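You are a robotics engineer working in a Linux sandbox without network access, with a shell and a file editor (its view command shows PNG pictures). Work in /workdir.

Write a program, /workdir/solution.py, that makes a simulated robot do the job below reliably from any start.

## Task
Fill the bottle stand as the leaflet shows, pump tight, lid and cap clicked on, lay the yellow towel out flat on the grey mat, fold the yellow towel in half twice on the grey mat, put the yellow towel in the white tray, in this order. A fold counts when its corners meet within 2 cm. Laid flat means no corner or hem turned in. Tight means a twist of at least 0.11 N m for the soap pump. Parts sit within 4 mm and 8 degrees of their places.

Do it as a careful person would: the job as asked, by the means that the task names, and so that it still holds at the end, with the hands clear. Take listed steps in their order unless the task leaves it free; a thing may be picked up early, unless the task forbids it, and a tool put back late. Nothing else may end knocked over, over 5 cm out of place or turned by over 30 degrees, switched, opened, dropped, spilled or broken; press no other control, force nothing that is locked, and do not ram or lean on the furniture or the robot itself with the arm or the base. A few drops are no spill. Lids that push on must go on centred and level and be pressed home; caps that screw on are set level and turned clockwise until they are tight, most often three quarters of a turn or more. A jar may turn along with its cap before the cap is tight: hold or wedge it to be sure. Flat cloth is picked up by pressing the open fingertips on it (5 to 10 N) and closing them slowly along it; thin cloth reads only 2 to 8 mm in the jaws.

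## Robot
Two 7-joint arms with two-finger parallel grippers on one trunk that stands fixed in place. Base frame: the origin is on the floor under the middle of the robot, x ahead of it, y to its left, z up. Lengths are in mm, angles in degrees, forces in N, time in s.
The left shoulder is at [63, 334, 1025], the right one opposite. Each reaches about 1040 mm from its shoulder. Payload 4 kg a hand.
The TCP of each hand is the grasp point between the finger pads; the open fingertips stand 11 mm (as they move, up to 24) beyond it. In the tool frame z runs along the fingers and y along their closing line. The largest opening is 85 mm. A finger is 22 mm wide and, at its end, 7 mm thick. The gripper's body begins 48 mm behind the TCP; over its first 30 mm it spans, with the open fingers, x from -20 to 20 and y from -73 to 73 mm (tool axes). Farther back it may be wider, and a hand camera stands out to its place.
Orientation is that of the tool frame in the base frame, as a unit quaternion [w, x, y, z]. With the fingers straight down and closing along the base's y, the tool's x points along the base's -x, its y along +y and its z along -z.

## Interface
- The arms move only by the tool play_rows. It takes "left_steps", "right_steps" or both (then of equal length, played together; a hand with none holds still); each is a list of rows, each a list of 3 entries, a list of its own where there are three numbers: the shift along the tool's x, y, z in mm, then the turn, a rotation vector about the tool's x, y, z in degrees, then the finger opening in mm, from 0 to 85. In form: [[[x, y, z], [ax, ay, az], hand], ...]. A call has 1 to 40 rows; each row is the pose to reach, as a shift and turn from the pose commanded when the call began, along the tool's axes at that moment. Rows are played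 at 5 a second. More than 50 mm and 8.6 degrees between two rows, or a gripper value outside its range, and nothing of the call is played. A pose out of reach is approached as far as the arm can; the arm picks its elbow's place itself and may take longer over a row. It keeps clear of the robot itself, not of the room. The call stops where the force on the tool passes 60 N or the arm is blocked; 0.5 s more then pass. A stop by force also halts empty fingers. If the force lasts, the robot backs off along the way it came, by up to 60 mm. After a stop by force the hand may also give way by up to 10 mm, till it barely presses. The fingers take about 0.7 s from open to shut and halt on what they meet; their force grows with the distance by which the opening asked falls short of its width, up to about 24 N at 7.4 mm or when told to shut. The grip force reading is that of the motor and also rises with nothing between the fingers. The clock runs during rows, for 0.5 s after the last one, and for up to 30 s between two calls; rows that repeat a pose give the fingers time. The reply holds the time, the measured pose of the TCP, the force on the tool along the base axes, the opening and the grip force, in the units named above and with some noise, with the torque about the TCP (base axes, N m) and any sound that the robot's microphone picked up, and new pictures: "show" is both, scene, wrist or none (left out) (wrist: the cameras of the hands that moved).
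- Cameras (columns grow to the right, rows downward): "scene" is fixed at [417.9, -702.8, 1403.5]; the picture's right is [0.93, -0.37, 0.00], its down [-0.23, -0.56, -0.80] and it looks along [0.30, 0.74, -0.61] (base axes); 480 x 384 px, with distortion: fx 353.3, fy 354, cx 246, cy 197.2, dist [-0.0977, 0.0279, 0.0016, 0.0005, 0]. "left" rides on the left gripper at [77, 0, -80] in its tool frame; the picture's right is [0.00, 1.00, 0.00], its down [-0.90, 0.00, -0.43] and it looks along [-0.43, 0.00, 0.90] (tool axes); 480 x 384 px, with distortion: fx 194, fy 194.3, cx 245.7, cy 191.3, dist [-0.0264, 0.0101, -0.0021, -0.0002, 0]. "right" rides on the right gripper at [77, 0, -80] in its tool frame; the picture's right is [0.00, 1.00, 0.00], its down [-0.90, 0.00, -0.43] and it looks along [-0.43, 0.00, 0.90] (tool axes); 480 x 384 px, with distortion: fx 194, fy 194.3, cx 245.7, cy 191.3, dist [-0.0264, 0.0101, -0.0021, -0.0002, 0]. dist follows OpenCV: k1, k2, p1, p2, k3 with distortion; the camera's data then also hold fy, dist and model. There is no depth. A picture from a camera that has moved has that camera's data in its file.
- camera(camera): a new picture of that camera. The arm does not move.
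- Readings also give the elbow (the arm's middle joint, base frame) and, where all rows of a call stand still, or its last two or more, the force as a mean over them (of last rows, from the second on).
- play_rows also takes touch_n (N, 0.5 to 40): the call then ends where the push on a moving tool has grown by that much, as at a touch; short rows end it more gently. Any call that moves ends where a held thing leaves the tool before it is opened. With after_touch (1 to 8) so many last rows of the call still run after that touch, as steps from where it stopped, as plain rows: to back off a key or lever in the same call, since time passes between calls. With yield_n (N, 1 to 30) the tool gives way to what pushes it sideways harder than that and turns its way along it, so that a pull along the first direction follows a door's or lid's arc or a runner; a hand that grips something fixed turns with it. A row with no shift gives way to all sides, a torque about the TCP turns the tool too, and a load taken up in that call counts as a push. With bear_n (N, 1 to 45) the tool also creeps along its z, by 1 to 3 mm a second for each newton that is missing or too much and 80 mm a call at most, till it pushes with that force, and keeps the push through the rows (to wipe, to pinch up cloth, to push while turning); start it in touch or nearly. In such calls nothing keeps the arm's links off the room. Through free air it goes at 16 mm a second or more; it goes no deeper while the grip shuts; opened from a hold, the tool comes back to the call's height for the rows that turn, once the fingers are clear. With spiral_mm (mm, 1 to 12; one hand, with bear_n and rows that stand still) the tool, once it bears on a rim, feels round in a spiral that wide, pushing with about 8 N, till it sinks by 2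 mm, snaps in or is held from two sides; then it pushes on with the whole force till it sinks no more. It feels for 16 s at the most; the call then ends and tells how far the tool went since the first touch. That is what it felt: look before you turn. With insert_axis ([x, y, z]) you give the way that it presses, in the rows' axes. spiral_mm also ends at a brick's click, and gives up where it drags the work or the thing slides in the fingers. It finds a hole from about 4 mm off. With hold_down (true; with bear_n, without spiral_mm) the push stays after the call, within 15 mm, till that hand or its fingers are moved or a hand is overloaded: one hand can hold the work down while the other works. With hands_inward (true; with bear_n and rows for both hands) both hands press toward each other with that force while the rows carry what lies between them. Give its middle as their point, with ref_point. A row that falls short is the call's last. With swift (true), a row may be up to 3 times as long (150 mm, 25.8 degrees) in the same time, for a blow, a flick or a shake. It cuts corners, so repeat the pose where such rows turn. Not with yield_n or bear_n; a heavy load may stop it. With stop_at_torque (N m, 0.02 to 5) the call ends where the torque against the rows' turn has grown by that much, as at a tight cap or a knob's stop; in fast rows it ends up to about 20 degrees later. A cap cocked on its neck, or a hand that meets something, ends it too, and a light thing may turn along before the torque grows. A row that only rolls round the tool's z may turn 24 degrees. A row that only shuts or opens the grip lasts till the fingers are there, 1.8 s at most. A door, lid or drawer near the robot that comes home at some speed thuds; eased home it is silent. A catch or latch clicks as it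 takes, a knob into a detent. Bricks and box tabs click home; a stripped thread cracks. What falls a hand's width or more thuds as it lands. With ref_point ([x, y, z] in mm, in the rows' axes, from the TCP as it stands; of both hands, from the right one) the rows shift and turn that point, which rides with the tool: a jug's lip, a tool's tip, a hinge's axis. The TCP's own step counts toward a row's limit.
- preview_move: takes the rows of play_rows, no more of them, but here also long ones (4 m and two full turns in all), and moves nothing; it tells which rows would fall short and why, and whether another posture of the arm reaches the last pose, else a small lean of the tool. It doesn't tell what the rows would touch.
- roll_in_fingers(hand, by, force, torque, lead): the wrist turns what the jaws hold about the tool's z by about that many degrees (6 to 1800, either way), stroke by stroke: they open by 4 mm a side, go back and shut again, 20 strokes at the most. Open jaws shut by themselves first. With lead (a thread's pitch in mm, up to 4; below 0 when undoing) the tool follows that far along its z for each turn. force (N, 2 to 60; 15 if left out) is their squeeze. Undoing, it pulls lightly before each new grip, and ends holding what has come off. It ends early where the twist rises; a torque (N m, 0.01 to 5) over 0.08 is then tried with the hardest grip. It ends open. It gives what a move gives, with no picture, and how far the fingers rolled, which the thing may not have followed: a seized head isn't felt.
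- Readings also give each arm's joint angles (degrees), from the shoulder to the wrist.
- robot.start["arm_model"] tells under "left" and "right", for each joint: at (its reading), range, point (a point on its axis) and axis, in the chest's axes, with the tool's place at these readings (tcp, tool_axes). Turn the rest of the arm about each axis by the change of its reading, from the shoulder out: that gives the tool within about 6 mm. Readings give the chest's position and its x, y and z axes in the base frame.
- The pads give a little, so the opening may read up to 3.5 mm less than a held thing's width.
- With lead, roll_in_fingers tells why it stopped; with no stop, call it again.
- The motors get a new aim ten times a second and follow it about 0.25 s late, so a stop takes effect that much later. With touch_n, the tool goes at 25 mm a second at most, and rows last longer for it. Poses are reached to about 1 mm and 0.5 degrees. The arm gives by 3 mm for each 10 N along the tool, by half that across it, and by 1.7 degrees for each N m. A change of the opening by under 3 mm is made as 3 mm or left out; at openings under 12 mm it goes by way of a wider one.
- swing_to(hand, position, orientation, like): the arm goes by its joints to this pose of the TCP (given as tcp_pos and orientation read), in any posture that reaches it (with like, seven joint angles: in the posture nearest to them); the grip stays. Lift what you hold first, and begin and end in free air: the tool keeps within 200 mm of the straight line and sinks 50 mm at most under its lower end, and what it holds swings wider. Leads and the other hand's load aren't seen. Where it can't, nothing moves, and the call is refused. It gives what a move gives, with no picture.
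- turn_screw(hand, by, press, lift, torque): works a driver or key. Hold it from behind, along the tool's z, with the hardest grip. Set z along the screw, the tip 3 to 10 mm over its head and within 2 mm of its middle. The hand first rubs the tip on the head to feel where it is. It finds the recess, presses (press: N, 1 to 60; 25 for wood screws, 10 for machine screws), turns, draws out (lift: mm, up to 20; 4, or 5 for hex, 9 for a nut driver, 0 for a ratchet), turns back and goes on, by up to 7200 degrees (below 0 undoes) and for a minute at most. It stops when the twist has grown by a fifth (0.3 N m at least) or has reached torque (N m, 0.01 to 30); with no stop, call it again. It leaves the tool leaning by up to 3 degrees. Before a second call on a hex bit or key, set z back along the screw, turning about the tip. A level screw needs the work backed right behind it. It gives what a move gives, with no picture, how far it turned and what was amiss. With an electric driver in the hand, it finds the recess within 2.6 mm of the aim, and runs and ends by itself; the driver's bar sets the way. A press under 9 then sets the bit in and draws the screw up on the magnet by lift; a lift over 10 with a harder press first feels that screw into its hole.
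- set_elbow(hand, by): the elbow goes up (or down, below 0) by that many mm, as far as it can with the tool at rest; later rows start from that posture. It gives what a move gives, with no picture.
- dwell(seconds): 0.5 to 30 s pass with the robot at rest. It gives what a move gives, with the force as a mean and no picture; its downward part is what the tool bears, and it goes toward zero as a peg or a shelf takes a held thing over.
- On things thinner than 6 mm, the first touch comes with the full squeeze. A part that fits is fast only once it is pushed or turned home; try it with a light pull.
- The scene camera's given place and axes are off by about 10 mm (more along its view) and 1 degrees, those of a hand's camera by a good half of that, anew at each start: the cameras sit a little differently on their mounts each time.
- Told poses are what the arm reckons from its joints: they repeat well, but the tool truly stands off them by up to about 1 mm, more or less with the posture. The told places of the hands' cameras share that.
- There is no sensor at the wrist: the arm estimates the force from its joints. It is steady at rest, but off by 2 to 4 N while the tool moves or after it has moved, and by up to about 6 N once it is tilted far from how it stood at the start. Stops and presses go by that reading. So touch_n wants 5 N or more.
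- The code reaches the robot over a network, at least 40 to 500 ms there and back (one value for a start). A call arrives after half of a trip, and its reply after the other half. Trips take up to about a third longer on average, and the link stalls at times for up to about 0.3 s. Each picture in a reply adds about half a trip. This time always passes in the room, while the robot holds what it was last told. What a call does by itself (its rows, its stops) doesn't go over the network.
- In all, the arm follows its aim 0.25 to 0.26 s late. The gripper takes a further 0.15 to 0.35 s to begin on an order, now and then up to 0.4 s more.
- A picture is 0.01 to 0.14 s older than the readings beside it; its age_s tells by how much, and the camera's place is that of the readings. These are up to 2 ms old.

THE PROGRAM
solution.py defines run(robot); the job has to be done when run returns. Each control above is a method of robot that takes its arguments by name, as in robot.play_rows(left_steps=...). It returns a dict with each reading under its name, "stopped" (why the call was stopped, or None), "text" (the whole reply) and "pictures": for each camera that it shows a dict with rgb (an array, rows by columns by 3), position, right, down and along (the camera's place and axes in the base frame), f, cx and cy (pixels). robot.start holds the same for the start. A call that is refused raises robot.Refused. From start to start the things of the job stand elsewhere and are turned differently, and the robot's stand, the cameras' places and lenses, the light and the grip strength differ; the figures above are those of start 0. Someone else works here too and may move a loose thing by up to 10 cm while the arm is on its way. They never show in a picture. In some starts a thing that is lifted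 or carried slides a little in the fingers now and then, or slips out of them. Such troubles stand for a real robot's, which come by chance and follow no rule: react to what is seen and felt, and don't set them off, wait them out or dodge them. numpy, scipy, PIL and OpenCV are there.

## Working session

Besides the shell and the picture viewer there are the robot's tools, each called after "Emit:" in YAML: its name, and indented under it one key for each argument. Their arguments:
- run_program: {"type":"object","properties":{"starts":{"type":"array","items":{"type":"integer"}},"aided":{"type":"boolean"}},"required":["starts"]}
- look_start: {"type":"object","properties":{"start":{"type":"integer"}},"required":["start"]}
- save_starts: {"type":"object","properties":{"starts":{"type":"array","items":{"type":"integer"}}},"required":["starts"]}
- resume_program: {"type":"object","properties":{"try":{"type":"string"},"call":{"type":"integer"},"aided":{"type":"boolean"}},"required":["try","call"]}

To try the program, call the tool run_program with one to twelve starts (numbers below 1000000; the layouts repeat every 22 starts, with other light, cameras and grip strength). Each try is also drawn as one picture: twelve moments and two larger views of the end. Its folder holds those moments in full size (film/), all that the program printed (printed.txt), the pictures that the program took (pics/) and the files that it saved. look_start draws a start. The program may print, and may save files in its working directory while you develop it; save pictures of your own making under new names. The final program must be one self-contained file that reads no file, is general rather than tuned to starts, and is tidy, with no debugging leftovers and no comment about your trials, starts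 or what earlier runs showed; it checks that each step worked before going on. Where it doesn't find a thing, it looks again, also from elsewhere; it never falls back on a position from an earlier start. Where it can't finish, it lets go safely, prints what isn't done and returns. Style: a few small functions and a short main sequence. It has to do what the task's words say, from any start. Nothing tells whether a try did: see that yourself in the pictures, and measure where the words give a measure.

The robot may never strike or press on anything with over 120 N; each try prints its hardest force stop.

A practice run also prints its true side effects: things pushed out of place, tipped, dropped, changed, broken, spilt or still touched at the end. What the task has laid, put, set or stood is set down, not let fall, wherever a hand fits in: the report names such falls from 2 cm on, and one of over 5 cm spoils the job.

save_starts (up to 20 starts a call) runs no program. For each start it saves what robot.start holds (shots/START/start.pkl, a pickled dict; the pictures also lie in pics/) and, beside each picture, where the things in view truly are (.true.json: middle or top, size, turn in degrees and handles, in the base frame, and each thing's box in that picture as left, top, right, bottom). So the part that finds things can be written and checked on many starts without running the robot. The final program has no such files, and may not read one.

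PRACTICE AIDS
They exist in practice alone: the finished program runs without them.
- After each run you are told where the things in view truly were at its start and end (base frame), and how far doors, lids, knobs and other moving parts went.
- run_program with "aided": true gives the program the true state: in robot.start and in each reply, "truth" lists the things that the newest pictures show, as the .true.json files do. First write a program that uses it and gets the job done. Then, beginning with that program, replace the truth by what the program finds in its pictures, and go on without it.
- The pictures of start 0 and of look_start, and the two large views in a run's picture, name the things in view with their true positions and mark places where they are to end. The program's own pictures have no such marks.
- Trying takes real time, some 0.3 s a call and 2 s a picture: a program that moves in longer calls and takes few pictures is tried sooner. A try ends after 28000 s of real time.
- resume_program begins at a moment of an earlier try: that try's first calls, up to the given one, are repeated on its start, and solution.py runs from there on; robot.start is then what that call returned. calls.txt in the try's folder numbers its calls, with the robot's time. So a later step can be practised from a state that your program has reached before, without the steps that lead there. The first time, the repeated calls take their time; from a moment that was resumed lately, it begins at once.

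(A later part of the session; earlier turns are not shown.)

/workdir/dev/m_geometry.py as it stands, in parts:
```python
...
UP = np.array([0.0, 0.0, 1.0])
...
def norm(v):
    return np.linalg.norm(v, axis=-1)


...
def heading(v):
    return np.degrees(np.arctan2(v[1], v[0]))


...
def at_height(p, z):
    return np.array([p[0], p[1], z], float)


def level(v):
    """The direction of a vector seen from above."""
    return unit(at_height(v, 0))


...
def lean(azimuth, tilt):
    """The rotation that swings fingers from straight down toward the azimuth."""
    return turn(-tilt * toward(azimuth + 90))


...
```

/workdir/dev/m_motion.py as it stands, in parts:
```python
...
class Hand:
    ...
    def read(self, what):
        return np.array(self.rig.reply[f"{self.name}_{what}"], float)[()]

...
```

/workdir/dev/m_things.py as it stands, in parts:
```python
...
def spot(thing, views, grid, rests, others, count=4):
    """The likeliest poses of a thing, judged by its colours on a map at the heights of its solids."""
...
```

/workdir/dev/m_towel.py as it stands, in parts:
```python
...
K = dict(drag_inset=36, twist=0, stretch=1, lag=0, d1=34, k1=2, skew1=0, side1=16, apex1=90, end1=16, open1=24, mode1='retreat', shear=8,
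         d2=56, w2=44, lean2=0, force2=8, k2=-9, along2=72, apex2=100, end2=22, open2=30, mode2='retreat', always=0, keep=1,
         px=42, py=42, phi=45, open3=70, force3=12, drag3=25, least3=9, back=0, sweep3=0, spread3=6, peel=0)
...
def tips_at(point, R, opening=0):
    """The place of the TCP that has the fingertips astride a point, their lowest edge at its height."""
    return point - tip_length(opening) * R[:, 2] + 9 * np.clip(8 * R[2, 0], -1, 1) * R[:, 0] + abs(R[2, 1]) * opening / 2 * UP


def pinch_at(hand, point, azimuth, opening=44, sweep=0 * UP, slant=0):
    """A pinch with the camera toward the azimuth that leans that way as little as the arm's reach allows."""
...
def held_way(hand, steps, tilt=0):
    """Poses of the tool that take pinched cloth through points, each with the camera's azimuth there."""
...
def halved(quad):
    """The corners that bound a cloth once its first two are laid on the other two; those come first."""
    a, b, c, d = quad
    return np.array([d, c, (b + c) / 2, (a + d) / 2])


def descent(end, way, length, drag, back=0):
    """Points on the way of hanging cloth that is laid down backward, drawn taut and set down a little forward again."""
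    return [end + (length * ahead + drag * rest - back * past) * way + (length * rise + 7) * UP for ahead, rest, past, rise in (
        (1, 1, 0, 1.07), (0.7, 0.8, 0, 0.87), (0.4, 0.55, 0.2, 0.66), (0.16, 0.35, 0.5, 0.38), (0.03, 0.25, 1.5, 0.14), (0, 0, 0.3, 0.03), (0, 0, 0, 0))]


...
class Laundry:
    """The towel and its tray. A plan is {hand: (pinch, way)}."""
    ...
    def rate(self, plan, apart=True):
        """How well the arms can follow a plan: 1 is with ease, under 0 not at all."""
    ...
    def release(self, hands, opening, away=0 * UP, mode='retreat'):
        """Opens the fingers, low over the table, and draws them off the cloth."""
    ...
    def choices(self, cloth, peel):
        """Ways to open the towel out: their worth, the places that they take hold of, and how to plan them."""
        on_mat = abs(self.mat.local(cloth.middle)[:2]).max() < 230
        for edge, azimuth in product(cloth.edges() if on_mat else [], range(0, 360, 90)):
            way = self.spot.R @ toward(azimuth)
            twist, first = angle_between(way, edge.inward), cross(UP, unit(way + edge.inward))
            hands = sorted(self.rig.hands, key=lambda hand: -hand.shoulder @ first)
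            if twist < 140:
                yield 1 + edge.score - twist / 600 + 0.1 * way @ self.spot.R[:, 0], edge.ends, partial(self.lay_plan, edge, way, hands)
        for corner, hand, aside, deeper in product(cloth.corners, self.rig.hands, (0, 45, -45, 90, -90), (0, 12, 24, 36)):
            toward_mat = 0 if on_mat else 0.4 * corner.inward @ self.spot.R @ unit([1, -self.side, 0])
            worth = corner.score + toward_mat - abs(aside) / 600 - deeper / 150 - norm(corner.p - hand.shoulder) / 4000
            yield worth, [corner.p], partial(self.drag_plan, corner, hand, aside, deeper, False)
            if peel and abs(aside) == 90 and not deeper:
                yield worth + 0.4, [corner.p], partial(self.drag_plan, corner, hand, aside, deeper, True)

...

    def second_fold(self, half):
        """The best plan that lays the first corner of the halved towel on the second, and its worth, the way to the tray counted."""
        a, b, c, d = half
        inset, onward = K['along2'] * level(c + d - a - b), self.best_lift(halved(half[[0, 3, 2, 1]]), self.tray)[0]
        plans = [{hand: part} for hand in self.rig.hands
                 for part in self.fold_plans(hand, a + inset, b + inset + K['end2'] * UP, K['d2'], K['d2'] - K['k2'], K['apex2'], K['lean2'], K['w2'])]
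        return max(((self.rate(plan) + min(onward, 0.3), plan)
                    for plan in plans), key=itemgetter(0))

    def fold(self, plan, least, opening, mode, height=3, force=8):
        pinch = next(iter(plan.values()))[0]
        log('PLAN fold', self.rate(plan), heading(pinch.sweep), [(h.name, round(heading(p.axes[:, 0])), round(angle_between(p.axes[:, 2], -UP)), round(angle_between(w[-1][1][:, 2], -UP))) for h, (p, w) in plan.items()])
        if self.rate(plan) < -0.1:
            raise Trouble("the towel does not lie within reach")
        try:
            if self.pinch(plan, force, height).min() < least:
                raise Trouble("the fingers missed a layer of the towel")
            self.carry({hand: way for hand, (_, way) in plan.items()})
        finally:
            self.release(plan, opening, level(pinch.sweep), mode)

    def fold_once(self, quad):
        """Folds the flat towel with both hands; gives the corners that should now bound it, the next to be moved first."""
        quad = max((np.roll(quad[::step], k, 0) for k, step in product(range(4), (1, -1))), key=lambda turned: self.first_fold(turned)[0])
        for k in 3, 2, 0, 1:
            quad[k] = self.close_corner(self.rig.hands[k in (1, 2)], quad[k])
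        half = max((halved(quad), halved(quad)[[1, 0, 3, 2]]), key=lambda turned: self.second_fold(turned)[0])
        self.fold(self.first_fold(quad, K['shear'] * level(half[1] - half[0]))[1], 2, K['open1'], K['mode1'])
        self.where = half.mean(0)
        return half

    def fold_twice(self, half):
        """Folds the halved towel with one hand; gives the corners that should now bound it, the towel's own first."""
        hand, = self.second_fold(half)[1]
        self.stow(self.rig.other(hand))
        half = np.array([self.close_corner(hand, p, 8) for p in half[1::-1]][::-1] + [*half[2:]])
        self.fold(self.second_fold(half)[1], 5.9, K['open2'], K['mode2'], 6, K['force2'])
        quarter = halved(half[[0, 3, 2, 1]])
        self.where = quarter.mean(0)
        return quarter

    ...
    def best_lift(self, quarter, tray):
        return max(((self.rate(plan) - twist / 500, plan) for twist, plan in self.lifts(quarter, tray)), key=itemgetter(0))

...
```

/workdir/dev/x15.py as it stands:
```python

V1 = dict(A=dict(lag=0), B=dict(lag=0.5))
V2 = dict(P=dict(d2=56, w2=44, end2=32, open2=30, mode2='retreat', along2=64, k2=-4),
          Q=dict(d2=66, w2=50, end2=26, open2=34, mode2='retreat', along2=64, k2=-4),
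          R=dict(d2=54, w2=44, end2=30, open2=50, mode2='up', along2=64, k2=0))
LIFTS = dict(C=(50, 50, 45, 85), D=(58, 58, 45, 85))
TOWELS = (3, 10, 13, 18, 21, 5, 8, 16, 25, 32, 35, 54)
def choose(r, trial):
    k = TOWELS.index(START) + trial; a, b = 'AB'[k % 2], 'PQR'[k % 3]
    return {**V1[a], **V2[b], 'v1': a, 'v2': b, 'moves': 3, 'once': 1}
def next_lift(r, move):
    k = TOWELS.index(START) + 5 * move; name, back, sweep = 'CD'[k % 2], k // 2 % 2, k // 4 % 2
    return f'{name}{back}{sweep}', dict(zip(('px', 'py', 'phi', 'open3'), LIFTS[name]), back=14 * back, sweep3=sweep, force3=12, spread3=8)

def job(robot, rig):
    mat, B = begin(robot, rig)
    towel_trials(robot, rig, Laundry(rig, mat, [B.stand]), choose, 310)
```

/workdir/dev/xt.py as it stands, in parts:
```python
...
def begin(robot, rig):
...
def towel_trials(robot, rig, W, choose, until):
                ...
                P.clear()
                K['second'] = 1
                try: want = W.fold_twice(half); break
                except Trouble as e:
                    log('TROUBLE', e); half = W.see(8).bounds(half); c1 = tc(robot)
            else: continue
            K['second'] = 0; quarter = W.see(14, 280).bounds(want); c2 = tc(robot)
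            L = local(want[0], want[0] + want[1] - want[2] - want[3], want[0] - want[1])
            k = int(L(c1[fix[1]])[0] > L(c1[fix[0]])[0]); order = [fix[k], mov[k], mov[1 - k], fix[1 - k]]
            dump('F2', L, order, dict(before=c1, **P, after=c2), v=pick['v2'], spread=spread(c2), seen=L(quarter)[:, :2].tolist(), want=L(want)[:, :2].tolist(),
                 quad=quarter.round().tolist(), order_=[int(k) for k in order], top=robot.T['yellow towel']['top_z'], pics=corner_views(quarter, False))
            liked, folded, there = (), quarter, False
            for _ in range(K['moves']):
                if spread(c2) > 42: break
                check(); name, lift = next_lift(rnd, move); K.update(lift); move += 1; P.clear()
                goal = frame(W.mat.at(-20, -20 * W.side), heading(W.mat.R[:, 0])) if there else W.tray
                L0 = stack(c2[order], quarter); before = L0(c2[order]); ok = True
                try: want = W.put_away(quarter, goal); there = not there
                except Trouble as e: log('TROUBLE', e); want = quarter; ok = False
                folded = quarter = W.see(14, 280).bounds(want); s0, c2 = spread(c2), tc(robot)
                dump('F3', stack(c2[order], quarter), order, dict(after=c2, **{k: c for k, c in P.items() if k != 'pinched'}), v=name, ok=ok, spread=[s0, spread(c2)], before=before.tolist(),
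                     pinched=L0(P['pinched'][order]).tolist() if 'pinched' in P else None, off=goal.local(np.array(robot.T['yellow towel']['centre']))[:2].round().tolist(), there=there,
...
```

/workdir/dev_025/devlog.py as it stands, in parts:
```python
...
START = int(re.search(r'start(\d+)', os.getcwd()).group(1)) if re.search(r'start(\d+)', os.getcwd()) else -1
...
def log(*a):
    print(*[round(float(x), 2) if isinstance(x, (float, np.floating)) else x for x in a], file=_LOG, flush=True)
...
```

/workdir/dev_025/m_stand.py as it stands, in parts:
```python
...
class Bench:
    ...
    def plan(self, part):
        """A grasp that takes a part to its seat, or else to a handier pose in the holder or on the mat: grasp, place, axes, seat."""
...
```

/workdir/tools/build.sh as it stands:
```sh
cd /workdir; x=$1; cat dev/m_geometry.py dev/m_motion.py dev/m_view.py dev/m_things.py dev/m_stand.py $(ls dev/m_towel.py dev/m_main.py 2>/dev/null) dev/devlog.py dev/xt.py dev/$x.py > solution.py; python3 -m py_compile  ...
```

```bash
cd /workdir; mkdir -p dev_027 && cp dev/m_*.py dev/xt.py dev/x15.py dev_027/
python3 - <<'E'
p='dev/m_towel.py'; s=open(p).read()
old=s[s.index("    def second_fold(self, half):"):s.index("    def fold(self, plan, least")]
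new='''    def second_fold(self, half):
        """The best plan that lifts the halved towel by its middle and lays it down with its first corner uppermost: worth, plan, corners to be."""
        a, b, c, d = half
        way, across, length = level(a - b), level(c + d - a - b), norm(a - b) / 2
        point, own = (a + b) / 2 + K['k2'] * way + K['along2'] * across, at_height(self.spot.p, self.top) + length / 2 * (way - across)
        quarter = own + np.array([(0, 0), (0, 1), (-1, 1), (-1, 0)]) @ [length * way, norm(c + d - a - b) / 2 * across]
        end = quarter[3] + K['along2'] * across + 22 * way + (K['end2'] - 7) * UP
        down = descent(end, way, length - 22, K['drag2'], K['back2'])
        over = at_height(down[0] + 45 * way, self.top + length + 5)
        points = [point + 60 * UP, at_height(point, over[2]), over, over, *down]
        slants = K['slant2'] * np.array([0, 0, 0, 0, 0, 0.2, 0.5, 0.8, 1, 1, 1])
        plans = []
        for hand, side in product(self.rig.hands, (90, -90)):
            pinch = pinch_at(hand, point, heading(way) + side, K['w2'])
            poses = held_way(hand, [(p, heading(way) + side) for p in points], np.degrees(np.arcsin(pinch.axes[2, 0])))
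            plans.append({hand: (pinch, [(tips_at(p, lean(heading(way), slant) @ R), lean(heading(way), slant) @ R) for p, slant, (_, R) in zip(points, slants, poses)])})
        onward = self.best_lift(quarter, self.tray)[0]
        return max(((self.rate(plan) + min(onward, 0.3), plan, quarter) for plan in plans), key=itemgetter(0))

'''
s=s.replace(old,new)
s=s.replace('''    def fold(self, plan, least, opening, mode, height=3, force=8):
        pinch = next(iter(plan.values()))[0]
        log('PLAN fold', self.rate(plan), heading(pinch.sweep),''','''    def fold(self, plan, least, opening, mode, away, height=3, force=8):
        log('PLAN fold', self.rate(plan), heading(away),''')
s=s.replace("self.release(plan, opening, level(pinch.sweep), mode)","self.release(plan, opening, away, mode)")
s=s.replace("2, K['open1'], K['mode1'])","2, K['open1'], K['mode1'], level(quad[3] - quad[0]))")
s=s.replace('''        self.fold(self.second_fold(half)[1], 5.9, K['open2'], K['mode2'], 6, K['force2'])
        quarter = halved(half[[0, 3, 2, 1]])
''','''        _, plan, quarter = self.second_fold(half)
        self.fold(plan, 5.9, K['open2'], K['mode2'], level(half[1] - half[0]), 9, K['force2'])
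''')
s=s.replace("d2=56, w2=44, lean2=0, force2=8, k2=-9, along2=72, apex2=100, end2=22,","w2=44, slant2=0, force2=8, k2=8, along2=72, drag2=25, back2=0, end2=26,")
s=s.replace("            if twist < 140:","            if twist < 105:")
open(p,'w').write(s)
p='dev/xt.py'; s=open(p).read()
s=s.replace("k = int(L(c1[fix[1]])[0] > L(c1[fix[0]])[0]); order = [fix[k], mov[k], mov[1 - k], fix[1 - k]]","k = int(L(c1[fix[1]])[0] > L(c1[fix[0]])[0]); order = [mov[1 - k], fix[1 - k], fix[k], mov[k]]")
s=s.replace("if spread(c2) > 42: break","if spread(c2) > 48: break")
open(p,'w').write(s)
E
cat > dev/x16.py <<'E'

V2 = dict(V=dict(w2=44, slant2=0, k2=8, end2=26, open2=50, mode2='retreat', drag2=25),
          W=dict(w2=58, slant2=0, k2=8, end2=26, open2=70, mode2='up', drag2=25),
          T=dict(w2=44, slant2=35, k2=5, end2=18, open2=26, mode2='retreat', drag2=25))
LIFTS = dict(C=(50, 50, 45, 85), D=(58, 58, 45, 85))
TOWELS = (3, 10, 13, 18, 21, 5, 8, 16, 25, 32, 35, 54)
def choose(r, trial):
    k = TOWELS.index(START) + trial; b = 'VWT'[k % 3]
    return {**V2[b], 'v1': 'A', 'v2': b, 'moves': 3, 'once': 1}
def next_lift(r, move):
    k = TOWELS.index(START) + 5 * move; name, back = 'CD'[k % 2], k // 2 % 2
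    return f'{name}{back}', dict(zip(('px', 'py', 'phi', 'open3'), LIFTS[name]), back=14 * back, sweep3=0, force3=12, spread3=8)

def job(robot, rig):
    mat, B = begin(robot, rig)
    towel_trials(robot, rig, Laundry(rig, mat, [B.stand]), choose, 310)
E
sh tools/build.sh x16; cat tools/plantest.py
```

```text
1857 solution.py
import sys,time,types; sys.path.insert(0,'/workdir/tools')
from ortho import *
ns['log']=lambda *a: print('   ',*a) if a[0][:4]=='PLAN' else None; globals().update(ns)
class Stop(Exception): pass
def setup(n):
    s,T=shot(n); rig=Rig(types.SimpleNamespace(start=s))
    mat=frame(T['grey mat']['top'],T['grey mat']['yaw']+90)
    things=make_things(); stand,soap,jar,gargle,cap,lid,pump,holder=things
    stand.p=at_height(mat.at(45,323),740); stand.R=mat.R
    for t,o in ((soap,(0,65,6)),(jar,(0,-2.5,6)),(gargle,(0,-69,6)),(cap,(0,-69,74)),(pump,(0,65,95))): t.p=stand.place(np.array(o,float)); t.R=mat.R
    Laundry.find_tray=lambda s: None; W=Laundry(rig,mat,[stand,soap,jar,gargle,cap,pump]); W.walls.p=W.tray.p=at_height(T['white tray']['top'],740); W.walls.R=W.tray.R=turn(T['white tray']['yaw']*UP)
    return W,T
def stop(plan): raise Stop
if __name__=='__main__':
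  for n in (0,5,18,2):
    W,T=setup(n); print('START',n,W.tray.p,T['white tray']['yaw'])
    quad=np.array([W.spot.at(a*146,b*156,3) for a,b in ((-1,-1),(1,-1),(1,1),(-1,1))])
    W.pinch=lambda plan,*a: np.array([19.]); W.release=W.withdraw=W.slide_fingers=lambda *a: None; W.rig.play=lambda *a,**k: None
    W.carry=lambda ways: print('      ',[(h.name,w[-1][0].round().tolist(),round(angle_between(w[-1][1][:,2],-UP))) for h,w in ways.items()])
    W.close_corner=lambda h,c,z=3: c; W.stow=lambda *a: None
    t0=time.time(); half=W.fold_once(quad); qu=W.fold_twice(half); print('    %.1f s'%(time.time()-t0), qu[:,:2].round().tolist())
    W.unfold(qu)
    K.update(px=54,py=54,open3=85)
    for K['phi'],K['sweep3'],K['back'] in (45,0,0),(45,1,14): q2=W.put_away(qu,W.tray)
    W.put_away(q2,frame(W.mat.at(-20,-20),heading(W.mat.R[:,0]))); W.unfold(q2)
```

```bash
cd /workdir; sed -i 's/^    W.unfold(qu)$//; s/; W.unfold(q2)//; s/in (45,0,0),(45,1,14)/in (45,0,0),/' tools/plantest.py; python3 tools/plantest.py 2>&1 | cut -c1-200
```

```text
START 0 [ 632. -280.  740.] -87.0
    PLAN fold 0.336 0.0 [('left', 88, 0, 8), ('right', 88, 0, 16)]
       [('left', [811.0, 212.0, 787.0], 8), ('right', [808.0, -62.0, 787.0], 16)]
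    PLAN fold 0.36800000000000005 -90.0 [('left', 0, 8, 8)]
       [('left', [711.0, 24.0, 795.0], 8)]
    3.3 s [[778.0, 158.0], [632.0, 158.0], [632.0, 2.0], [778.0, 2.0]]
    PLAN tray 0.30600000000000005 0.31200000000000006 left -45 0 3 [650.0, -254.0, 787.0]
       [('left', [650.0, -254.0, 787.0], 22)]
    PLAN tray 0.34550942058092826 0.35200000000000004 right -42 0 -3 [712.0, 89.0, 785.0]
       [('right', [712.0, 89.0, 785.0], 12)]
START 5 [ 626. -435.  740.] -91.0
    PLAN fold 0.3360000000000001 0.0 [('left', -88, 0, 16), ('right', 92, 0, 10)]
       [('left', [808.0, 42.0, 787.0], 16), ('right', [810.0, -232.0, 787.0], 10)]
    PLAN fold 0.36800000000000005 90.0 [('right', 0, 8, 8)]
       [('right', [712.0, -44.0, 795.0], 8)]
    3.5 s [[778.0, -178.0], [632.0, -178.0], [632.0, -22.0], [778.0, -22.0]]
    PLAN tray 0.398 0.4 right -135 0 -1 [645.0, -459.0, 785.0]
       [('right', [645.0, -459.0, 785.0], 0)]
    PLAN tray 0.3980000000000001 0.4 right -136 0 1 [714.0, -154.0, 785.0]
       [('right', [714.0, -154.0, 785.0], 0)]
START 18 [ 182. -719.  740.] -138.0
    PLAN fold 0.0328336127720667 -135.0 [('left', -44, 12, 31), ('right', -44, 0, 0)]
       [('left', [316.0, -492.0, 788.0], 31), ('right', [500.0, -682.0, 787.0], 0)]
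    PLAN fold 0.4 -44.99999999999999 [('right', -135, 0, 0)]
       [('right', [526.0, -534.0, 794.0], 0)]
    3.3 s [[388.0, -497.0], [498.0, -387.0], [601.0, -490.0], [491.0, -600.0]]
    PLAN tray 0.39399999999999996 0.4 right 90 0 -3 [151.0, -721.0, 785.0]
       [('right', [151.0, -721.0, 785.0], 0)]
    PLAN tray 0.394 0.4 right 87 0 3 [440.0, -517.0, 785.0]
       [('right', [440.0, -517.0, 785.0], 0)]
START 2 [ 645. -245.  740.] -90.0
    PLAN fold 0.336 0.0 [('left', 88, 0, 10), ('right', 88, 0, 16)]
       [('left', [810.0, 212.0, 787.0], 10), ('right', [808.0, -62.0, 787.0], 16)]
    PLAN fold 0.35200000000000004 -90.0 [('left', 0, 12, 12)]
       [('left', [710.0, 24.0, 796.0], 12)]
    3.0 s [[778.0, 158.0], [632.0, 158.0], [632.0, 2.0], [778.0, 2.0]]
    PLAN tray 0.32000000000000006 0.32000000000000006 left -45 0 0 [664.0, -221.0, 787.0]
       [('left', [664.0, -221.0, 787.0], 20)]
    PLAN tray 0.3516732364966634 0.35200000000000004 right -45 0 0 [712.0, 89.0, 785.0]
       [('right', [712.0, 89.0, 785.0], 12)]
```

Emit:
run_program:
  starts: [3,10,13,18,21,5,8,16,25,32,35,54]
  aided: true

```text
start 3: the program ran to its end; ended at 222 s after 112 calls; force stops 0; side effects: none; picture: runs/027_start3/film.png
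truly, at the start (base frame, mm): soap bottle middle [681.0, 643.0, 791.0], turned 97.0 degrees; freshener jar middle [547.0, 464.0, 767.0], turned 97.0 degrees; gargle bottle middle [639.0, 309.0, 784.0], turned -121.0 degrees; soap pump middle [632.0, 415.0, 752.0], turned -64.0 degrees; vented lid middle [557.0, 321.0, 749.0], turned -113.0 degrees; dosing cap middle [671.0, 530.0, 752.0], turned 136.0 degrees; yellow towel middle [937.0, -196.0, 757.0], its own corners [[906.0, -217.0, 743.0], [943.0, -298.0, 744.0], [1008.0, -88.0, 743.0], [791.0, -118.0, 744.0]], 40% lying open; grey mat top [715.0, 90.0, 744.0], turned -90.0 degrees; white tray top [637.0, -268.0, 744.0], turned -94.0 degrees; pump holder middle [658.0, 411.0, 791.0], turned -93.0 degrees; white tray middle [637.0, -268.0, 752.0], turned -94.0 degrees; bottle stand middle [760.0, 413.0, 753.0], turned -90.0 degrees
truly, at the end (base frame, mm): soap bottle middle [681.0, 643.0, 791.0], turned 97.0 degrees; freshener jar middle [547.0, 464.0, 767.0], turned 97.0 degrees; gargle bottle middle [639.0, 309.0, 784.0], turned -121.0 degrees; soap pump middle [632.0, 415.0, 752.0], turned -64.0 degrees; vented lid middle [557.0, 321.0, 749.0], turned -113.0 degrees; dosing cap middle [671.0, 530.0, 752.0], turned 136.0 degrees; yellow towel middle [707.0, 71.0, 756.0], its own corners [[794.0, 113.0, 747.0], [775.0, 151.0, 747.0], [773.0, 158.0, 751.0], [772.0, 145.0, 769.0]], 30% lying open; grey mat top [715.0, 90.0, 744.0], turned -90.0 degrees; white tray top [637.0, -268.0, 744.0], turned -94.0 degrees; pump holder middle [658.0, 411.0, 791.0], turned -93.0 degrees; bottle stand middle [760.0, 413.0, 753.0], turned -90.0 degrees; leaflet middle [1058.0, 380.0, 873.0], turned -91.0 degrees

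start 10: the program ran to its end; ended at 228 s after 116 calls; force stops 0; side effects: none; picture: runs/027_start10/film.png
truly, at the start (base frame, mm): soap bottle middle [694.0, 632.0, 791.0], turned -168.0 degrees; freshener jar middle [594.0, 623.0, 767.0], turned -23.0 degrees; gargle bottle middle [660.0, 328.0, 784.0], turned -90.0 degrees; soap pump middle [653.0, 480.0, 752.0], turned 164.0 degrees; vented lid middle [560.0, 431.0, 749.0], turned -89.0 degrees; dosing cap middle [572.0, 360.0, 752.0], turned 174.0 degrees; yellow towel middle [917.0, -198.0, 759.0], its own corners [[884.0, -223.0, 743.0], [926.0, -299.0, 743.0], [996.0, -85.0, 745.0], [785.0, -95.0, 749.0]], 37% lying open; grey mat top [715.0, 90.0, 744.0], turned -90.0 degrees; white tray top [645.0, -245.0, 744.0], turned -90.0 degrees; white tray middle [645.0, -245.0, 752.0], turned -90.0 degrees; pump holder middle [652.0, 395.0, 791.0], turned -86.0 degrees
truly, at the end (base frame, mm): soap bottle middle [694.0, 632.0, 791.0], turned -168.0 degrees; freshener jar middle [594.0, 623.0, 767.0], turned -23.0 degrees; gargle bottle middle [660.0, 328.0, 784.0], turned -90.0 degrees; soap pump middle [653.0, 480.0, 752.0], turned 164.0 degrees; vented lid middle [560.0, 431.0, 749.0], turned -89.0 degrees; dosing cap middle [572.0, 360.0, 752.0], turned 174.0 degrees; yellow towel middle [622.0, -230.0, 759.0], its own corners [[705.0, -289.0, 761.0], [704.0, -311.0, 747.0], [613.0, -244.0, 753.0], [637.0, -248.0, 746.0]], 28% lying open; grey mat top [715.0, 90.0, 744.0], turned -90.0 degrees; white tray top [645.0, -245.0, 744.0], turned -90.0 degrees; white tray middle [645.0, -245.0, 752.0], turned -90.0 degrees; pump holder middle [652.0, 395.0, 791.0], turned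 -86.0 degrees

start 13: the program ran to its end; ended at 231 s after 112 calls; force stops 0; side effects: none; picture: runs/027_start13/film.png
truly, at the start (base frame, mm): soap bottle middle [733.0, 566.0, 791.0], turned 163.0 degrees; freshener jar middle [637.0, 527.0, 767.0], turned -73.0 degrees; gargle bottle middle [529.0, 321.0, 784.0], turned -83.0 degrees; soap pump middle [633.0, 380.0, 752.0], turned 160.0 degrees; vented lid middle [535.0, 403.0, 749.0], turned -63.0 degrees; dosing cap middle [544.0, 491.0, 752.0], turned -68.0 degrees; yellow towel middle [917.0, -174.0, 758.0], its own corners [[895.0, -190.0, 743.0], [928.0, -275.0, 745.0], [980.0, -52.0, 745.0], [783.0, -84.0, 747.0]], 37% lying open; grey mat top [715.0, 90.0, 744.0], turned -90.0 degrees; white tray top [634.0, -249.0, 744.0], turned -87.0 degrees; white tray middle [634.0, -249.0, 752.0], turned -87.0 degrees; pump holder middle [672.0, 355.0, 791.0], turned -96.0 degrees
truly, at the end (base frame, mm): soap bottle middle [733.0, 566.0, 791.0], turned 163.0 degrees; freshener jar middle [637.0, 527.0, 767.0], turned -73.0 degrees; gargle bottle middle [529.0, 321.0, 784.0], turned -83.0 degrees; soap pump middle [633.0, 380.0, 752.0], turned 160.0 degrees; vented lid middle [535.0, 403.0, 749.0], turned -63.0 degrees; dosing cap middle [544.0, 491.0, 752.0], turned -68.0 degrees; yellow towel middle [698.0, 83.0, 758.0], its own corners [[766.0, 147.0, 747.0], [748.0, 187.0, 747.0], [766.0, 158.0, 762.0], [772.0, 141.0, 772.0]], 27% lying open; grey mat top [715.0, 90.0, 744.0], turned -90.0 degrees; white tray top [634.0, -249.0, 744.0], turned -87.0 degrees; pump holder middle [672.0, 355.0, 791.0], turned -96.0 degrees; bottle stand middle [760.0, 413.0, 753.0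], turned -90.0 degrees; leaflet middle [1017.0, 440.0, 873.0], turned -79.0 degrees

start 18: the program ran to its end; ended at 170 s after 81 calls; force stops 0; side effects: none; picture: runs/027_start18/film.png
truly, at the start (base frame, mm): soap bottle middle [870.0, -208.0, 791.0], turned 21.0 degrees; freshener jar middle [721.0, -88.0, 767.0], turned 125.0 degrees; gargle bottle middle [628.0, -300.0, 784.0], turned -141.0 degrees; soap pump middle [662.0, -124.0, 752.0], turned -132.0 degrees; vented lid middle [548.0, -178.0, 749.0], turned -21.0 degrees; dosing cap middle [583.0, -250.0, 752.0], turned -177.0 degrees; yellow towel middle [468.0, -842.0, 758.0], its own corners [[424.0, -835.0, 743.0], [402.0, -918.0, 743.0], [593.0, -803.0, 743.0], [414.0, -684.0, 749.0]], 41% lying open; grey mat top [499.0, -513.0, 744.0], turned -135.0 degrees; white tray top [182.0, -719.0, 744.0], turned -138.0 degrees; pump holder middle [679.0, -192.0, 791.0], turned -140.0 degrees; white tray middle [182.0, -719.0, 752.0], turned -138.0 degrees
truly, at the end (base frame, mm): soap bottle middle [870.0, -208.0, 791.0], turned 21.0 degrees; freshener jar middle [721.0, -88.0, 767.0], turned 125.0 degrees; gargle bottle middle [628.0, -300.0, 784.0], turned -141.0 degrees; soap pump middle [662.0, -124.0, 752.0], turned -132.0 degrees; vented lid middle [548.0, -178.0, 749.0], turned -21.0 degrees; dosing cap middle [583.0, -250.0, 752.0], turned -177.0 degrees; yellow towel middle [501.0, -501.0, 756.0], its own corners [[401.0, -496.0, 753.0], [390.0, -482.0, 748.0], [414.0, -529.0, 747.0], [396.0, -493.0, 762.0]], 28% lying open; grey mat top [499.0, -513.0, 744.0], turned -135.0 degrees; white tray middle [182.0, -719.0, 752.0], turned -138.0 degrees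; pump holder middle [679.0, -192.0, 791.0], turned -140.0 degrees; bottle stand middle [759.0, -316.0, 753.0], turned -135.0 degrees

start 21: the program ran to its end; ended at 321 s after 153 calls; force stops 0; side effects: none; picture: runs/027_start21/film.png
truly, at the start (base frame, mm): soap bottle middle [703.0, -115.0, 791.0], turned 159.0 degrees; freshener jar middle [627.0, -170.0, 767.0], turned -114.0 degrees; gargle bottle middle [905.0, -186.0, 784.0], turned -131.0 degrees; soap pump middle [739.0, -181.0, 752.0], turned 41.0 degrees; vented lid middle [635.0, -296.0, 749.0], turned -168.0 degrees; dosing cap middle [577.0, -244.0, 752.0], turned 150.0 degrees; yellow towel middle [436.0, -889.0, 759.0], its own corners [[386.0, -865.0, 743.0], [368.0, -952.0, 743.0], [582.0, -913.0, 745.0], [446.0, -743.0, 743.0]], 36% lying open; grey mat top [499.0, -513.0, 744.0], turned -135.0 degrees; white tray top [197.0, -708.0, 744.0], turned -137.0 degrees
truly, at the end (base frame, mm): soap bottle middle [703.0, -115.0, 791.0], turned 159.0 degrees; freshener jar middle [627.0, -170.0, 767.0], turned -114.0 degrees; gargle bottle middle [905.0, -186.0, 784.0], turned -131.0 degrees; soap pump middle [739.0, -181.0, 752.0], turned 41.0 degrees; vented lid middle [635.0, -296.0, 749.0], turned -168.0 degrees; dosing cap middle [577.0, -244.0, 752.0], turned 150.0 degrees; yellow towel middle [185.0, -707.0, 756.0], its own corners [[90.0, -694.0, 751.0], [88.0, -714.0, 753.0], [106.0, -723.0, 747.0], [87.0, -694.0, 762.0]], 27% lying open; grey mat top [499.0, -513.0, 744.0], turned -135.0 degrees; white tray top [197.0, -709.0, 744.0], turned -137.0 degrees; white tray middle [197.0, -709.0, 752.0], turned -137.0 degrees

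start 5: the program ran to its end; ended at 248 s after 112 calls; force stops 0; side effects: none; picture: runs/027_start5/film.png
truly, at the start (base frame, mm): soap bottle middle [637.0, 380.0, 791.0], turned 61.0 degrees; freshener jar middle [591.0, 291.0, 767.0], turned -81.0 degrees; gargle bottle middle [621.0, 130.0, 784.0], turned -76.0 degrees; soap pump middle [508.0, 372.0, 752.0], turned 103.0 degrees; vented lid middle [541.0, 189.0, 749.0], turned -83.0 degrees; dosing cap middle [539.0, 113.0, 752.0], turned -142.0 degrees; yellow towel middle [944.0, -442.0, 759.0], its own corners [[912.0, -443.0, 743.0], [939.0, -536.0, 743.0], [1068.0, -354.0, 744.0], [847.0, -320.0, 744.0]], 39% lying open; grey mat top [715.0, -110.0, 744.0], turned -90.0 degrees; white tray top [626.0, -435.0, 744.0], turned -91.0 degrees; pump holder middle [655.0, 210.0, 791.0], turned -90.0 degrees; white tray middle [626.0, -435.0, 752.0], turned -91.0 degrees; bottle stand middle [760.0, 213.0, 753.0], turned -90.0 degrees
truly, at the end (base frame, mm): soap bottle middle [637.0, 380.0, 791.0], turned 61.0 degrees; freshener jar middle [591.0, 291.0, 767.0], turned -81.0 degrees; gargle bottle middle [621.0, 130.0, 784.0], turned -76.0 degrees; soap pump middle [508.0, 372.0, 752.0], turned 103.0 degrees; vented lid middle [541.0, 189.0, 749.0], turned -83.0 degrees; dosing cap middle [539.0, 113.0, 752.0], turned -142.0 degrees; yellow towel middle [713.0, -107.0, 756.0], its own corners [[801.0, -65.0, 747.0], [787.0, -29.0, 748.0], [779.0, -21.0, 756.0], [775.0, -35.0, 770.0]], 30% lying open; grey mat top [715.0, -110.0, 744.0], turned -90.0 degrees; white tray top [626.0, -435.0, 744.0], turned -91.0 degrees; bottle stand middle [760.0, 213.0, 753.0], turned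 -90.0 degrees; pump holder middle [655.0, 210.0, 791.0], turned -90.0 degrees; leaflet middle [1008.0, 96.0, 873.0], turned -75.0 degrees; white tray middle [626.0, -435.0, 752.0], turned -91.0 degrees

start 8: the program ran to its end; ended at 349 s after 152 calls; force stops 0; side effects: none; picture: runs/027_start8/film.png
truly, at the start (base frame, mm): soap bottle middle [655.0, 498.0, 791.0], turned -90.0 degrees; freshener jar middle [569.0, 585.0, 767.0], turned -96.0 degrees; gargle bottle middle [630.0, 341.0, 784.0], turned -102.0 degrees; soap pump middle [487.0, 556.0, 752.0], turned 155.0 degrees; vented lid middle [567.0, 498.0, 749.0], turned -141.0 degrees; dosing cap middle [536.0, 361.0, 752.0], turned -123.0 degrees; yellow towel middle [943.0, -196.0, 760.0], its own corners [[909.0, -218.0, 743.0], [985.0, -288.0, 743.0], [978.0, -51.0, 744.0], [808.0, -168.0, 743.0]], 35% lying open; grey mat top [715.0, 90.0, 744.0], turned -90.0 degrees; white tray top [637.0, -283.0, 744.0], turned -88.0 degrees; white tray middle [637.0, -283.0, 752.0], turned -88.0 degrees
truly, at the end (base frame, mm): soap bottle middle [655.0, 498.0, 791.0], turned -90.0 degrees; freshener jar middle [569.0, 585.0, 767.0], turned -96.0 degrees; gargle bottle middle [630.0, 341.0, 784.0], turned -102.0 degrees; soap pump middle [487.0, 556.0, 752.0], turned 155.0 degrees; vented lid middle [567.0, 498.0, 749.0], turned -141.0 degrees; dosing cap middle [536.0, 361.0, 752.0], turned -123.0 degrees; yellow towel middle [704.0, 79.0, 757.0], its own corners [[763.0, 39.0, 747.0], [778.0, 9.0, 763.0], [777.0, 9.0, 757.0], [775.0, 11.0, 747.0]], 26% lying open; grey mat top [715.0, 90.0, 744.0], turned -90.0 degrees; white tray top [637.0, -283.0, 744.0],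 turned -88.0 degrees; white tray middle [637.0, -283.0, 752.0], turned -88.0 degrees; pump holder middle [655.0, 410.0, 791.0], turned -90.0 degrees; bottle stand middle [760.0, 413.0, 753.0], turned -90.0 degrees

start 16: the program ran to its end; ended at 281 s after 134 calls; force stops 0; side effects: none; picture: runs/027_start16/film.png
truly, at the start (base frame, mm): soap bottle middle [646.0, 610.0, 791.0], turned -53.0 degrees; freshener jar middle [560.0, 464.0, 767.0], turned -85.0 degrees; gargle bottle middle [682.0, 491.0, 784.0], turned -82.0 degrees; soap pump middle [649.0, 333.0, 759.0], turned 47.0 degrees; vented lid middle [544.0, 585.0, 749.0], turned -47.0 degrees; dosing cap middle [534.0, 382.0, 752.0], turned -116.0 degrees; yellow towel middle [901.0, -219.0, 758.0], its own corners [[878.0, -246.0, 743.0], [927.0, -320.0, 744.0], [959.0, -92.0, 745.0], [749.0, -146.0, 744.0]], 36% lying open; grey mat top [715.0, 90.0, 744.0], turned -90.0 degrees; white tray top [625.0, -278.0, 744.0], turned -89.0 degrees; pump holder middle [655.0, 410.0, 791.0], turned -90.0 degrees; bottle stand middle [760.0, 413.0, 753.0], turned -90.0 degrees; white tray middle [625.0, -278.0, 752.0], turned -89.0 degrees
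truly, at the end (base frame, mm): soap bottle middle [646.0, 610.0, 791.0], turned -53.0 degrees; freshener jar middle [560.0, 464.0, 767.0], turned -85.0 degrees; gargle bottle middle [682.0, 491.0, 784.0], turned -82.0 degrees; soap pump middle [649.0, 333.0, 759.0], turned 47.0 degrees; vented lid middle [544.0, 585.0, 749.0], turned -47.0 degrees; dosing cap middle [534.0, 382.0, 752.0], turned -116.0 degrees; yellow towel middle [608.0, -275.0, 761.0], its own corners [[674.0, -317.0, 753.0], [669.0, -333.0, 747.0], [595.0, -301.0, 758.0], [605.0, -220.0, 747.0]], 23% lying open; grey mat top [715.0, 90.0, 744.0], turned -90.0 degrees; white tray top [625.0, -278.0, 744.0], turned -89.0 degrees; white tray middle [625.0, -278.0, 752.0], turned -89.0 degrees; pump holder middle [655.0, 410.0, 791.0], turned -90.0 degrees

start 25: the program ran to its end; ended at 266 s after 134 calls; force stops 0; side effects: none; picture: runs/027_start25/film.png
truly, at the start (base frame, mm): soap bottle middle [681.0, 643.0, 791.0], turned 97.0 degrees; freshener jar middle [547.0, 464.0, 767.0], turned 97.0 degrees; gargle bottle middle [639.0, 309.0, 784.0], turned -121.0 degrees; soap pump middle [632.0, 415.0, 752.0], turned -64.0 degrees; vented lid middle [557.0, 321.0, 749.0], turned -113.0 degrees; dosing cap middle [671.0, 530.0, 752.0], turned 136.0 degrees; yellow towel middle [937.0, -196.0, 757.0], its own corners [[906.0, -217.0, 743.0], [943.0, -298.0, 744.0], [1008.0, -88.0, 743.0], [791.0, -118.0, 744.0]], 40% lying open; grey mat top [715.0, 90.0, 744.0], turned -90.0 degrees; white tray top [637.0, -268.0, 744.0], turned -94.0 degrees; white tray middle [637.0, -268.0, 752.0], turned -94.0 degrees; pump holder middle [658.0, 411.0, 791.0], turned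 -93.0 degrees; bottle stand middle [760.0, 413.0, 753.0], turned -90.0 degrees
truly, at the end (base frame, mm): soap bottle middle [681.0, 643.0, 791.0], turned 97.0 degrees; freshener jar middle [547.0, 464.0, 767.0], turned 97.0 degrees; gargle bottle middle [639.0, 309.0, 784.0], turned -121.0 degrees; soap pump middle [632.0, 415.0, 752.0], turned -64.0 degrees; vented lid middle [557.0, 321.0, 749.0], turned -113.0 degrees; dosing cap middle [671.0, 530.0, 752.0], turned 136.0 degrees; yellow towel middle [697.0, 75.0, 757.0], its own corners [[752.0, 106.0, 747.0], [729.0, 174.0, 747.0], [730.0, 153.0, 753.0], [732.0, 165.0, 762.0]], 27% lying open; grey mat top [715.0, 90.0, 744.0], turned -90.0 degrees; white tray top [637.0, -268.0, 744.0], turned -94.0 degrees; white tray middle [637.0, -268.0, 752.0], turned -94.0 degrees; pump holder middle [658.0, 411.0, 791.0], turned -93.0 degrees; bottle stand middle [760.0, 413.0, 753.0], turned -90.0 degrees

start 32: the program ran to its end; ended at 235 s after 118 calls; force stops 0; side effects: none; picture: runs/027_start32/film.png
truly, at the start (base frame, mm): soap bottle middle [694.0, 632.0, 791.0], turned -168.0 degrees; freshener jar middle [594.0, 623.0, 767.0], turned -23.0 degrees; gargle bottle middle [660.0, 328.0, 784.0], turned -90.0 degrees; soap pump middle [653.0, 480.0, 752.0], turned 164.0 degrees; vented lid middle [560.0, 431.0, 749.0], turned -89.0 degrees; dosing cap middle [572.0, 360.0, 752.0], turned 174.0 degrees; yellow towel middle [917.0, -198.0, 759.0], its own corners [[884.0, -223.0, 743.0], [926.0, -299.0, 743.0], [996.0, -85.0, 745.0], [785.0, -95.0, 749.0]], 37% lying open; grey mat top [715.0, 90.0, 744.0], turned -90.0 degrees; white tray top [645.0, -245.0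, 744.0], turned -90.0 degrees; white tray middle [645.0, -245.0, 752.0], turned -90.0 degrees; pump holder middle [652.0, 395.0, 791.0], turned -86.0 degrees; bottle stand middle [760.0, 413.0, 753.0], turned -90.0 degrees
truly, at the end (base frame, mm): soap bottle middle [694.0, 632.0, 791.0], turned -168.0 degrees; freshener jar middle [594.0, 623.0, 767.0], turned -23.0 degrees; gargle bottle middle [660.0, 328.0, 784.0], turned -90.0 degrees; soap pump middle [653.0, 480.0, 752.0], turned 164.0 degrees; vented lid middle [560.0, 431.0, 749.0], turned -89.0 degrees; dosing cap middle [572.0, 360.0, 752.0], turned 174.0 degrees; yellow towel middle [654.0, -245.0, 761.0], its own corners [[689.0, -227.0, 746.0], [664.0, -160.0, 747.0], [687.0, -174.0, 750.0], [691.0, -164.0, 752.0]], 25% lying open; grey mat top [715.0, 90.0, 744.0], turned -90.0 degrees; white tray top [645.0, -245.0, 744.0], turned -90.0 degrees; white tray middle [645.0, -245.0, 752.0], turned -90.0 degrees; pump holder middle [652.0, 395.0, 791.0], turned -86.0 degrees

start 35: the program ran to its end; ended at 234 s after 117 calls; force stops 0; side effects: none; picture: runs/027_start35/film.png
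truly, at the start (base frame, mm): soap bottle middle [732.0, 566.0, 791.0], turned 163.0 degrees; freshener jar middle [636.0, 527.0, 767.0], turned -73.0 degrees; gargle bottle middle [529.0, 321.0, 784.0], turned -83.0 degrees; soap pump middle [633.0, 380.0, 752.0], turned 160.0 degrees; vented lid middle [535.0, 403.0, 749.0], turned -63.0 degrees; dosing cap middle [544.0, 491.0, 752.0], turned -68.0 degrees; yellow towel middle [917.0, -173.0, 758.0], its own corners [[895.0, -190.0, 743.0], [928.0, -275.0, 745.0], [980.0, -51.0, 745.0], [783.0, -84.0, 747.0]], 37% lying open; grey mat top [715.0, 90.0, 744.0], turned -90.0 degrees; white tray top [634.0, -249.0, 744.0], turned -87.0 degrees; pump holder middle [672.0, 355.0, 791.0], turned -96.0 degrees; white tray middle [634.0, -249.0, 752.0], turned -87.0 degrees
truly, at the end (base frame, mm): soap bottle middle [732.0, 566.0, 791.0], turned 163.0 degrees; freshener jar middle [636.0, 527.0, 767.0], turned -73.0 degrees; gargle bottle middle [529.0, 321.0, 784.0], turned -83.0 degrees; soap pump middle [633.0, 380.0, 752.0], turned 160.0 degrees; vented lid middle [535.0, 403.0, 749.0], turned -63.0 degrees; dosing cap middle [544.0, 491.0, 752.0], turned -68.0 degrees; yellow towel middle [623.0, -256.0, 757.0], its own corners [[703.0, -298.0, 747.0], [691.0, -326.0, 754.0], [686.0, -323.0, 747.0], [654.0, -304.0, 747.0]], 27% lying open; grey mat top [715.0, 90.0, 744.0], turned -90.0 degrees; white tray top [634.0, -249.0, 744.0], turned -87.0 degrees; white tray middle [634.0, -249.0, 752.0], turned -87.0 degrees; pump holder middle [672.0, 355.0, 791.0], turned -96.0 degrees

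start 54: the program ran to its end; ended at 260 s after 118 calls; force stops 0; side effects: none; picture: runs/027_start54/film.png
truly, at the start (base frame, mm): soap bottle middle [695.0, 632.0, 791.0], turned -168.0 degrees; freshener jar middle [594.0, 623.0, 767.0], turned -24.0 degrees; gargle bottle middle [660.0, 328.0, 784.0], turned -90.0 degrees; soap pump middle [653.0, 480.0, 752.0], turned 164.0 degrees; vented lid middle [560.0, 431.0, 749.0], turned -89.0 degrees; dosing cap middle [572.0, 360.0, 752.0], turned 174.0 degrees; yellow towel middle [917.0, -198.0, 759.0], its own corners [[883.0, -223.0, 743.0], [926.0, -299.0, 743.0], [996.0, -85.0, 745.0], [785.0, -95.0, 749.0]], 37% lying open; grey mat top [715.0, 90.0, 744.0], turned -90.0 degrees; white tray top [645.0, -245.0, 744.0], turned -90.0 degrees; white tray middle [645.0, -245.0, 752.0], turned -90.0 degrees
truly, at the end (base frame, mm): soap bottle middle [695.0, 632.0, 791.0], turned -168.0 degrees; freshener jar middle [594.0, 623.0, 767.0], turned -24.0 degrees; gargle bottle middle [660.0, 328.0, 784.0], turned -90.0 degrees; soap pump middle [653.0, 480.0, 752.0], turned 164.0 degrees; vented lid middle [560.0, 431.0, 749.0], turned -89.0 degrees; dosing cap middle [572.0, 360.0, 752.0], turned 174.0 degrees; yellow towel middle [654.0, -252.0, 757.0], its own corners [[725.0, -210.0, 747.0], [708.0, -152.0, 748.0], [704.0, -170.0, 757.0], [708.0, -168.0, 766.0]], 28% lying open; grey mat top [715.0, 90.0, 744.0], turned -90.0 degrees; white tray top [645.0, -245.0, 744.0], turned -90.0 degrees; white tray middle [645.0, -245.0, 752.0], turned -90.0 degrees; pump holder middle [652.0, 395.0, 791.0], turned -86.0 degrees
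```

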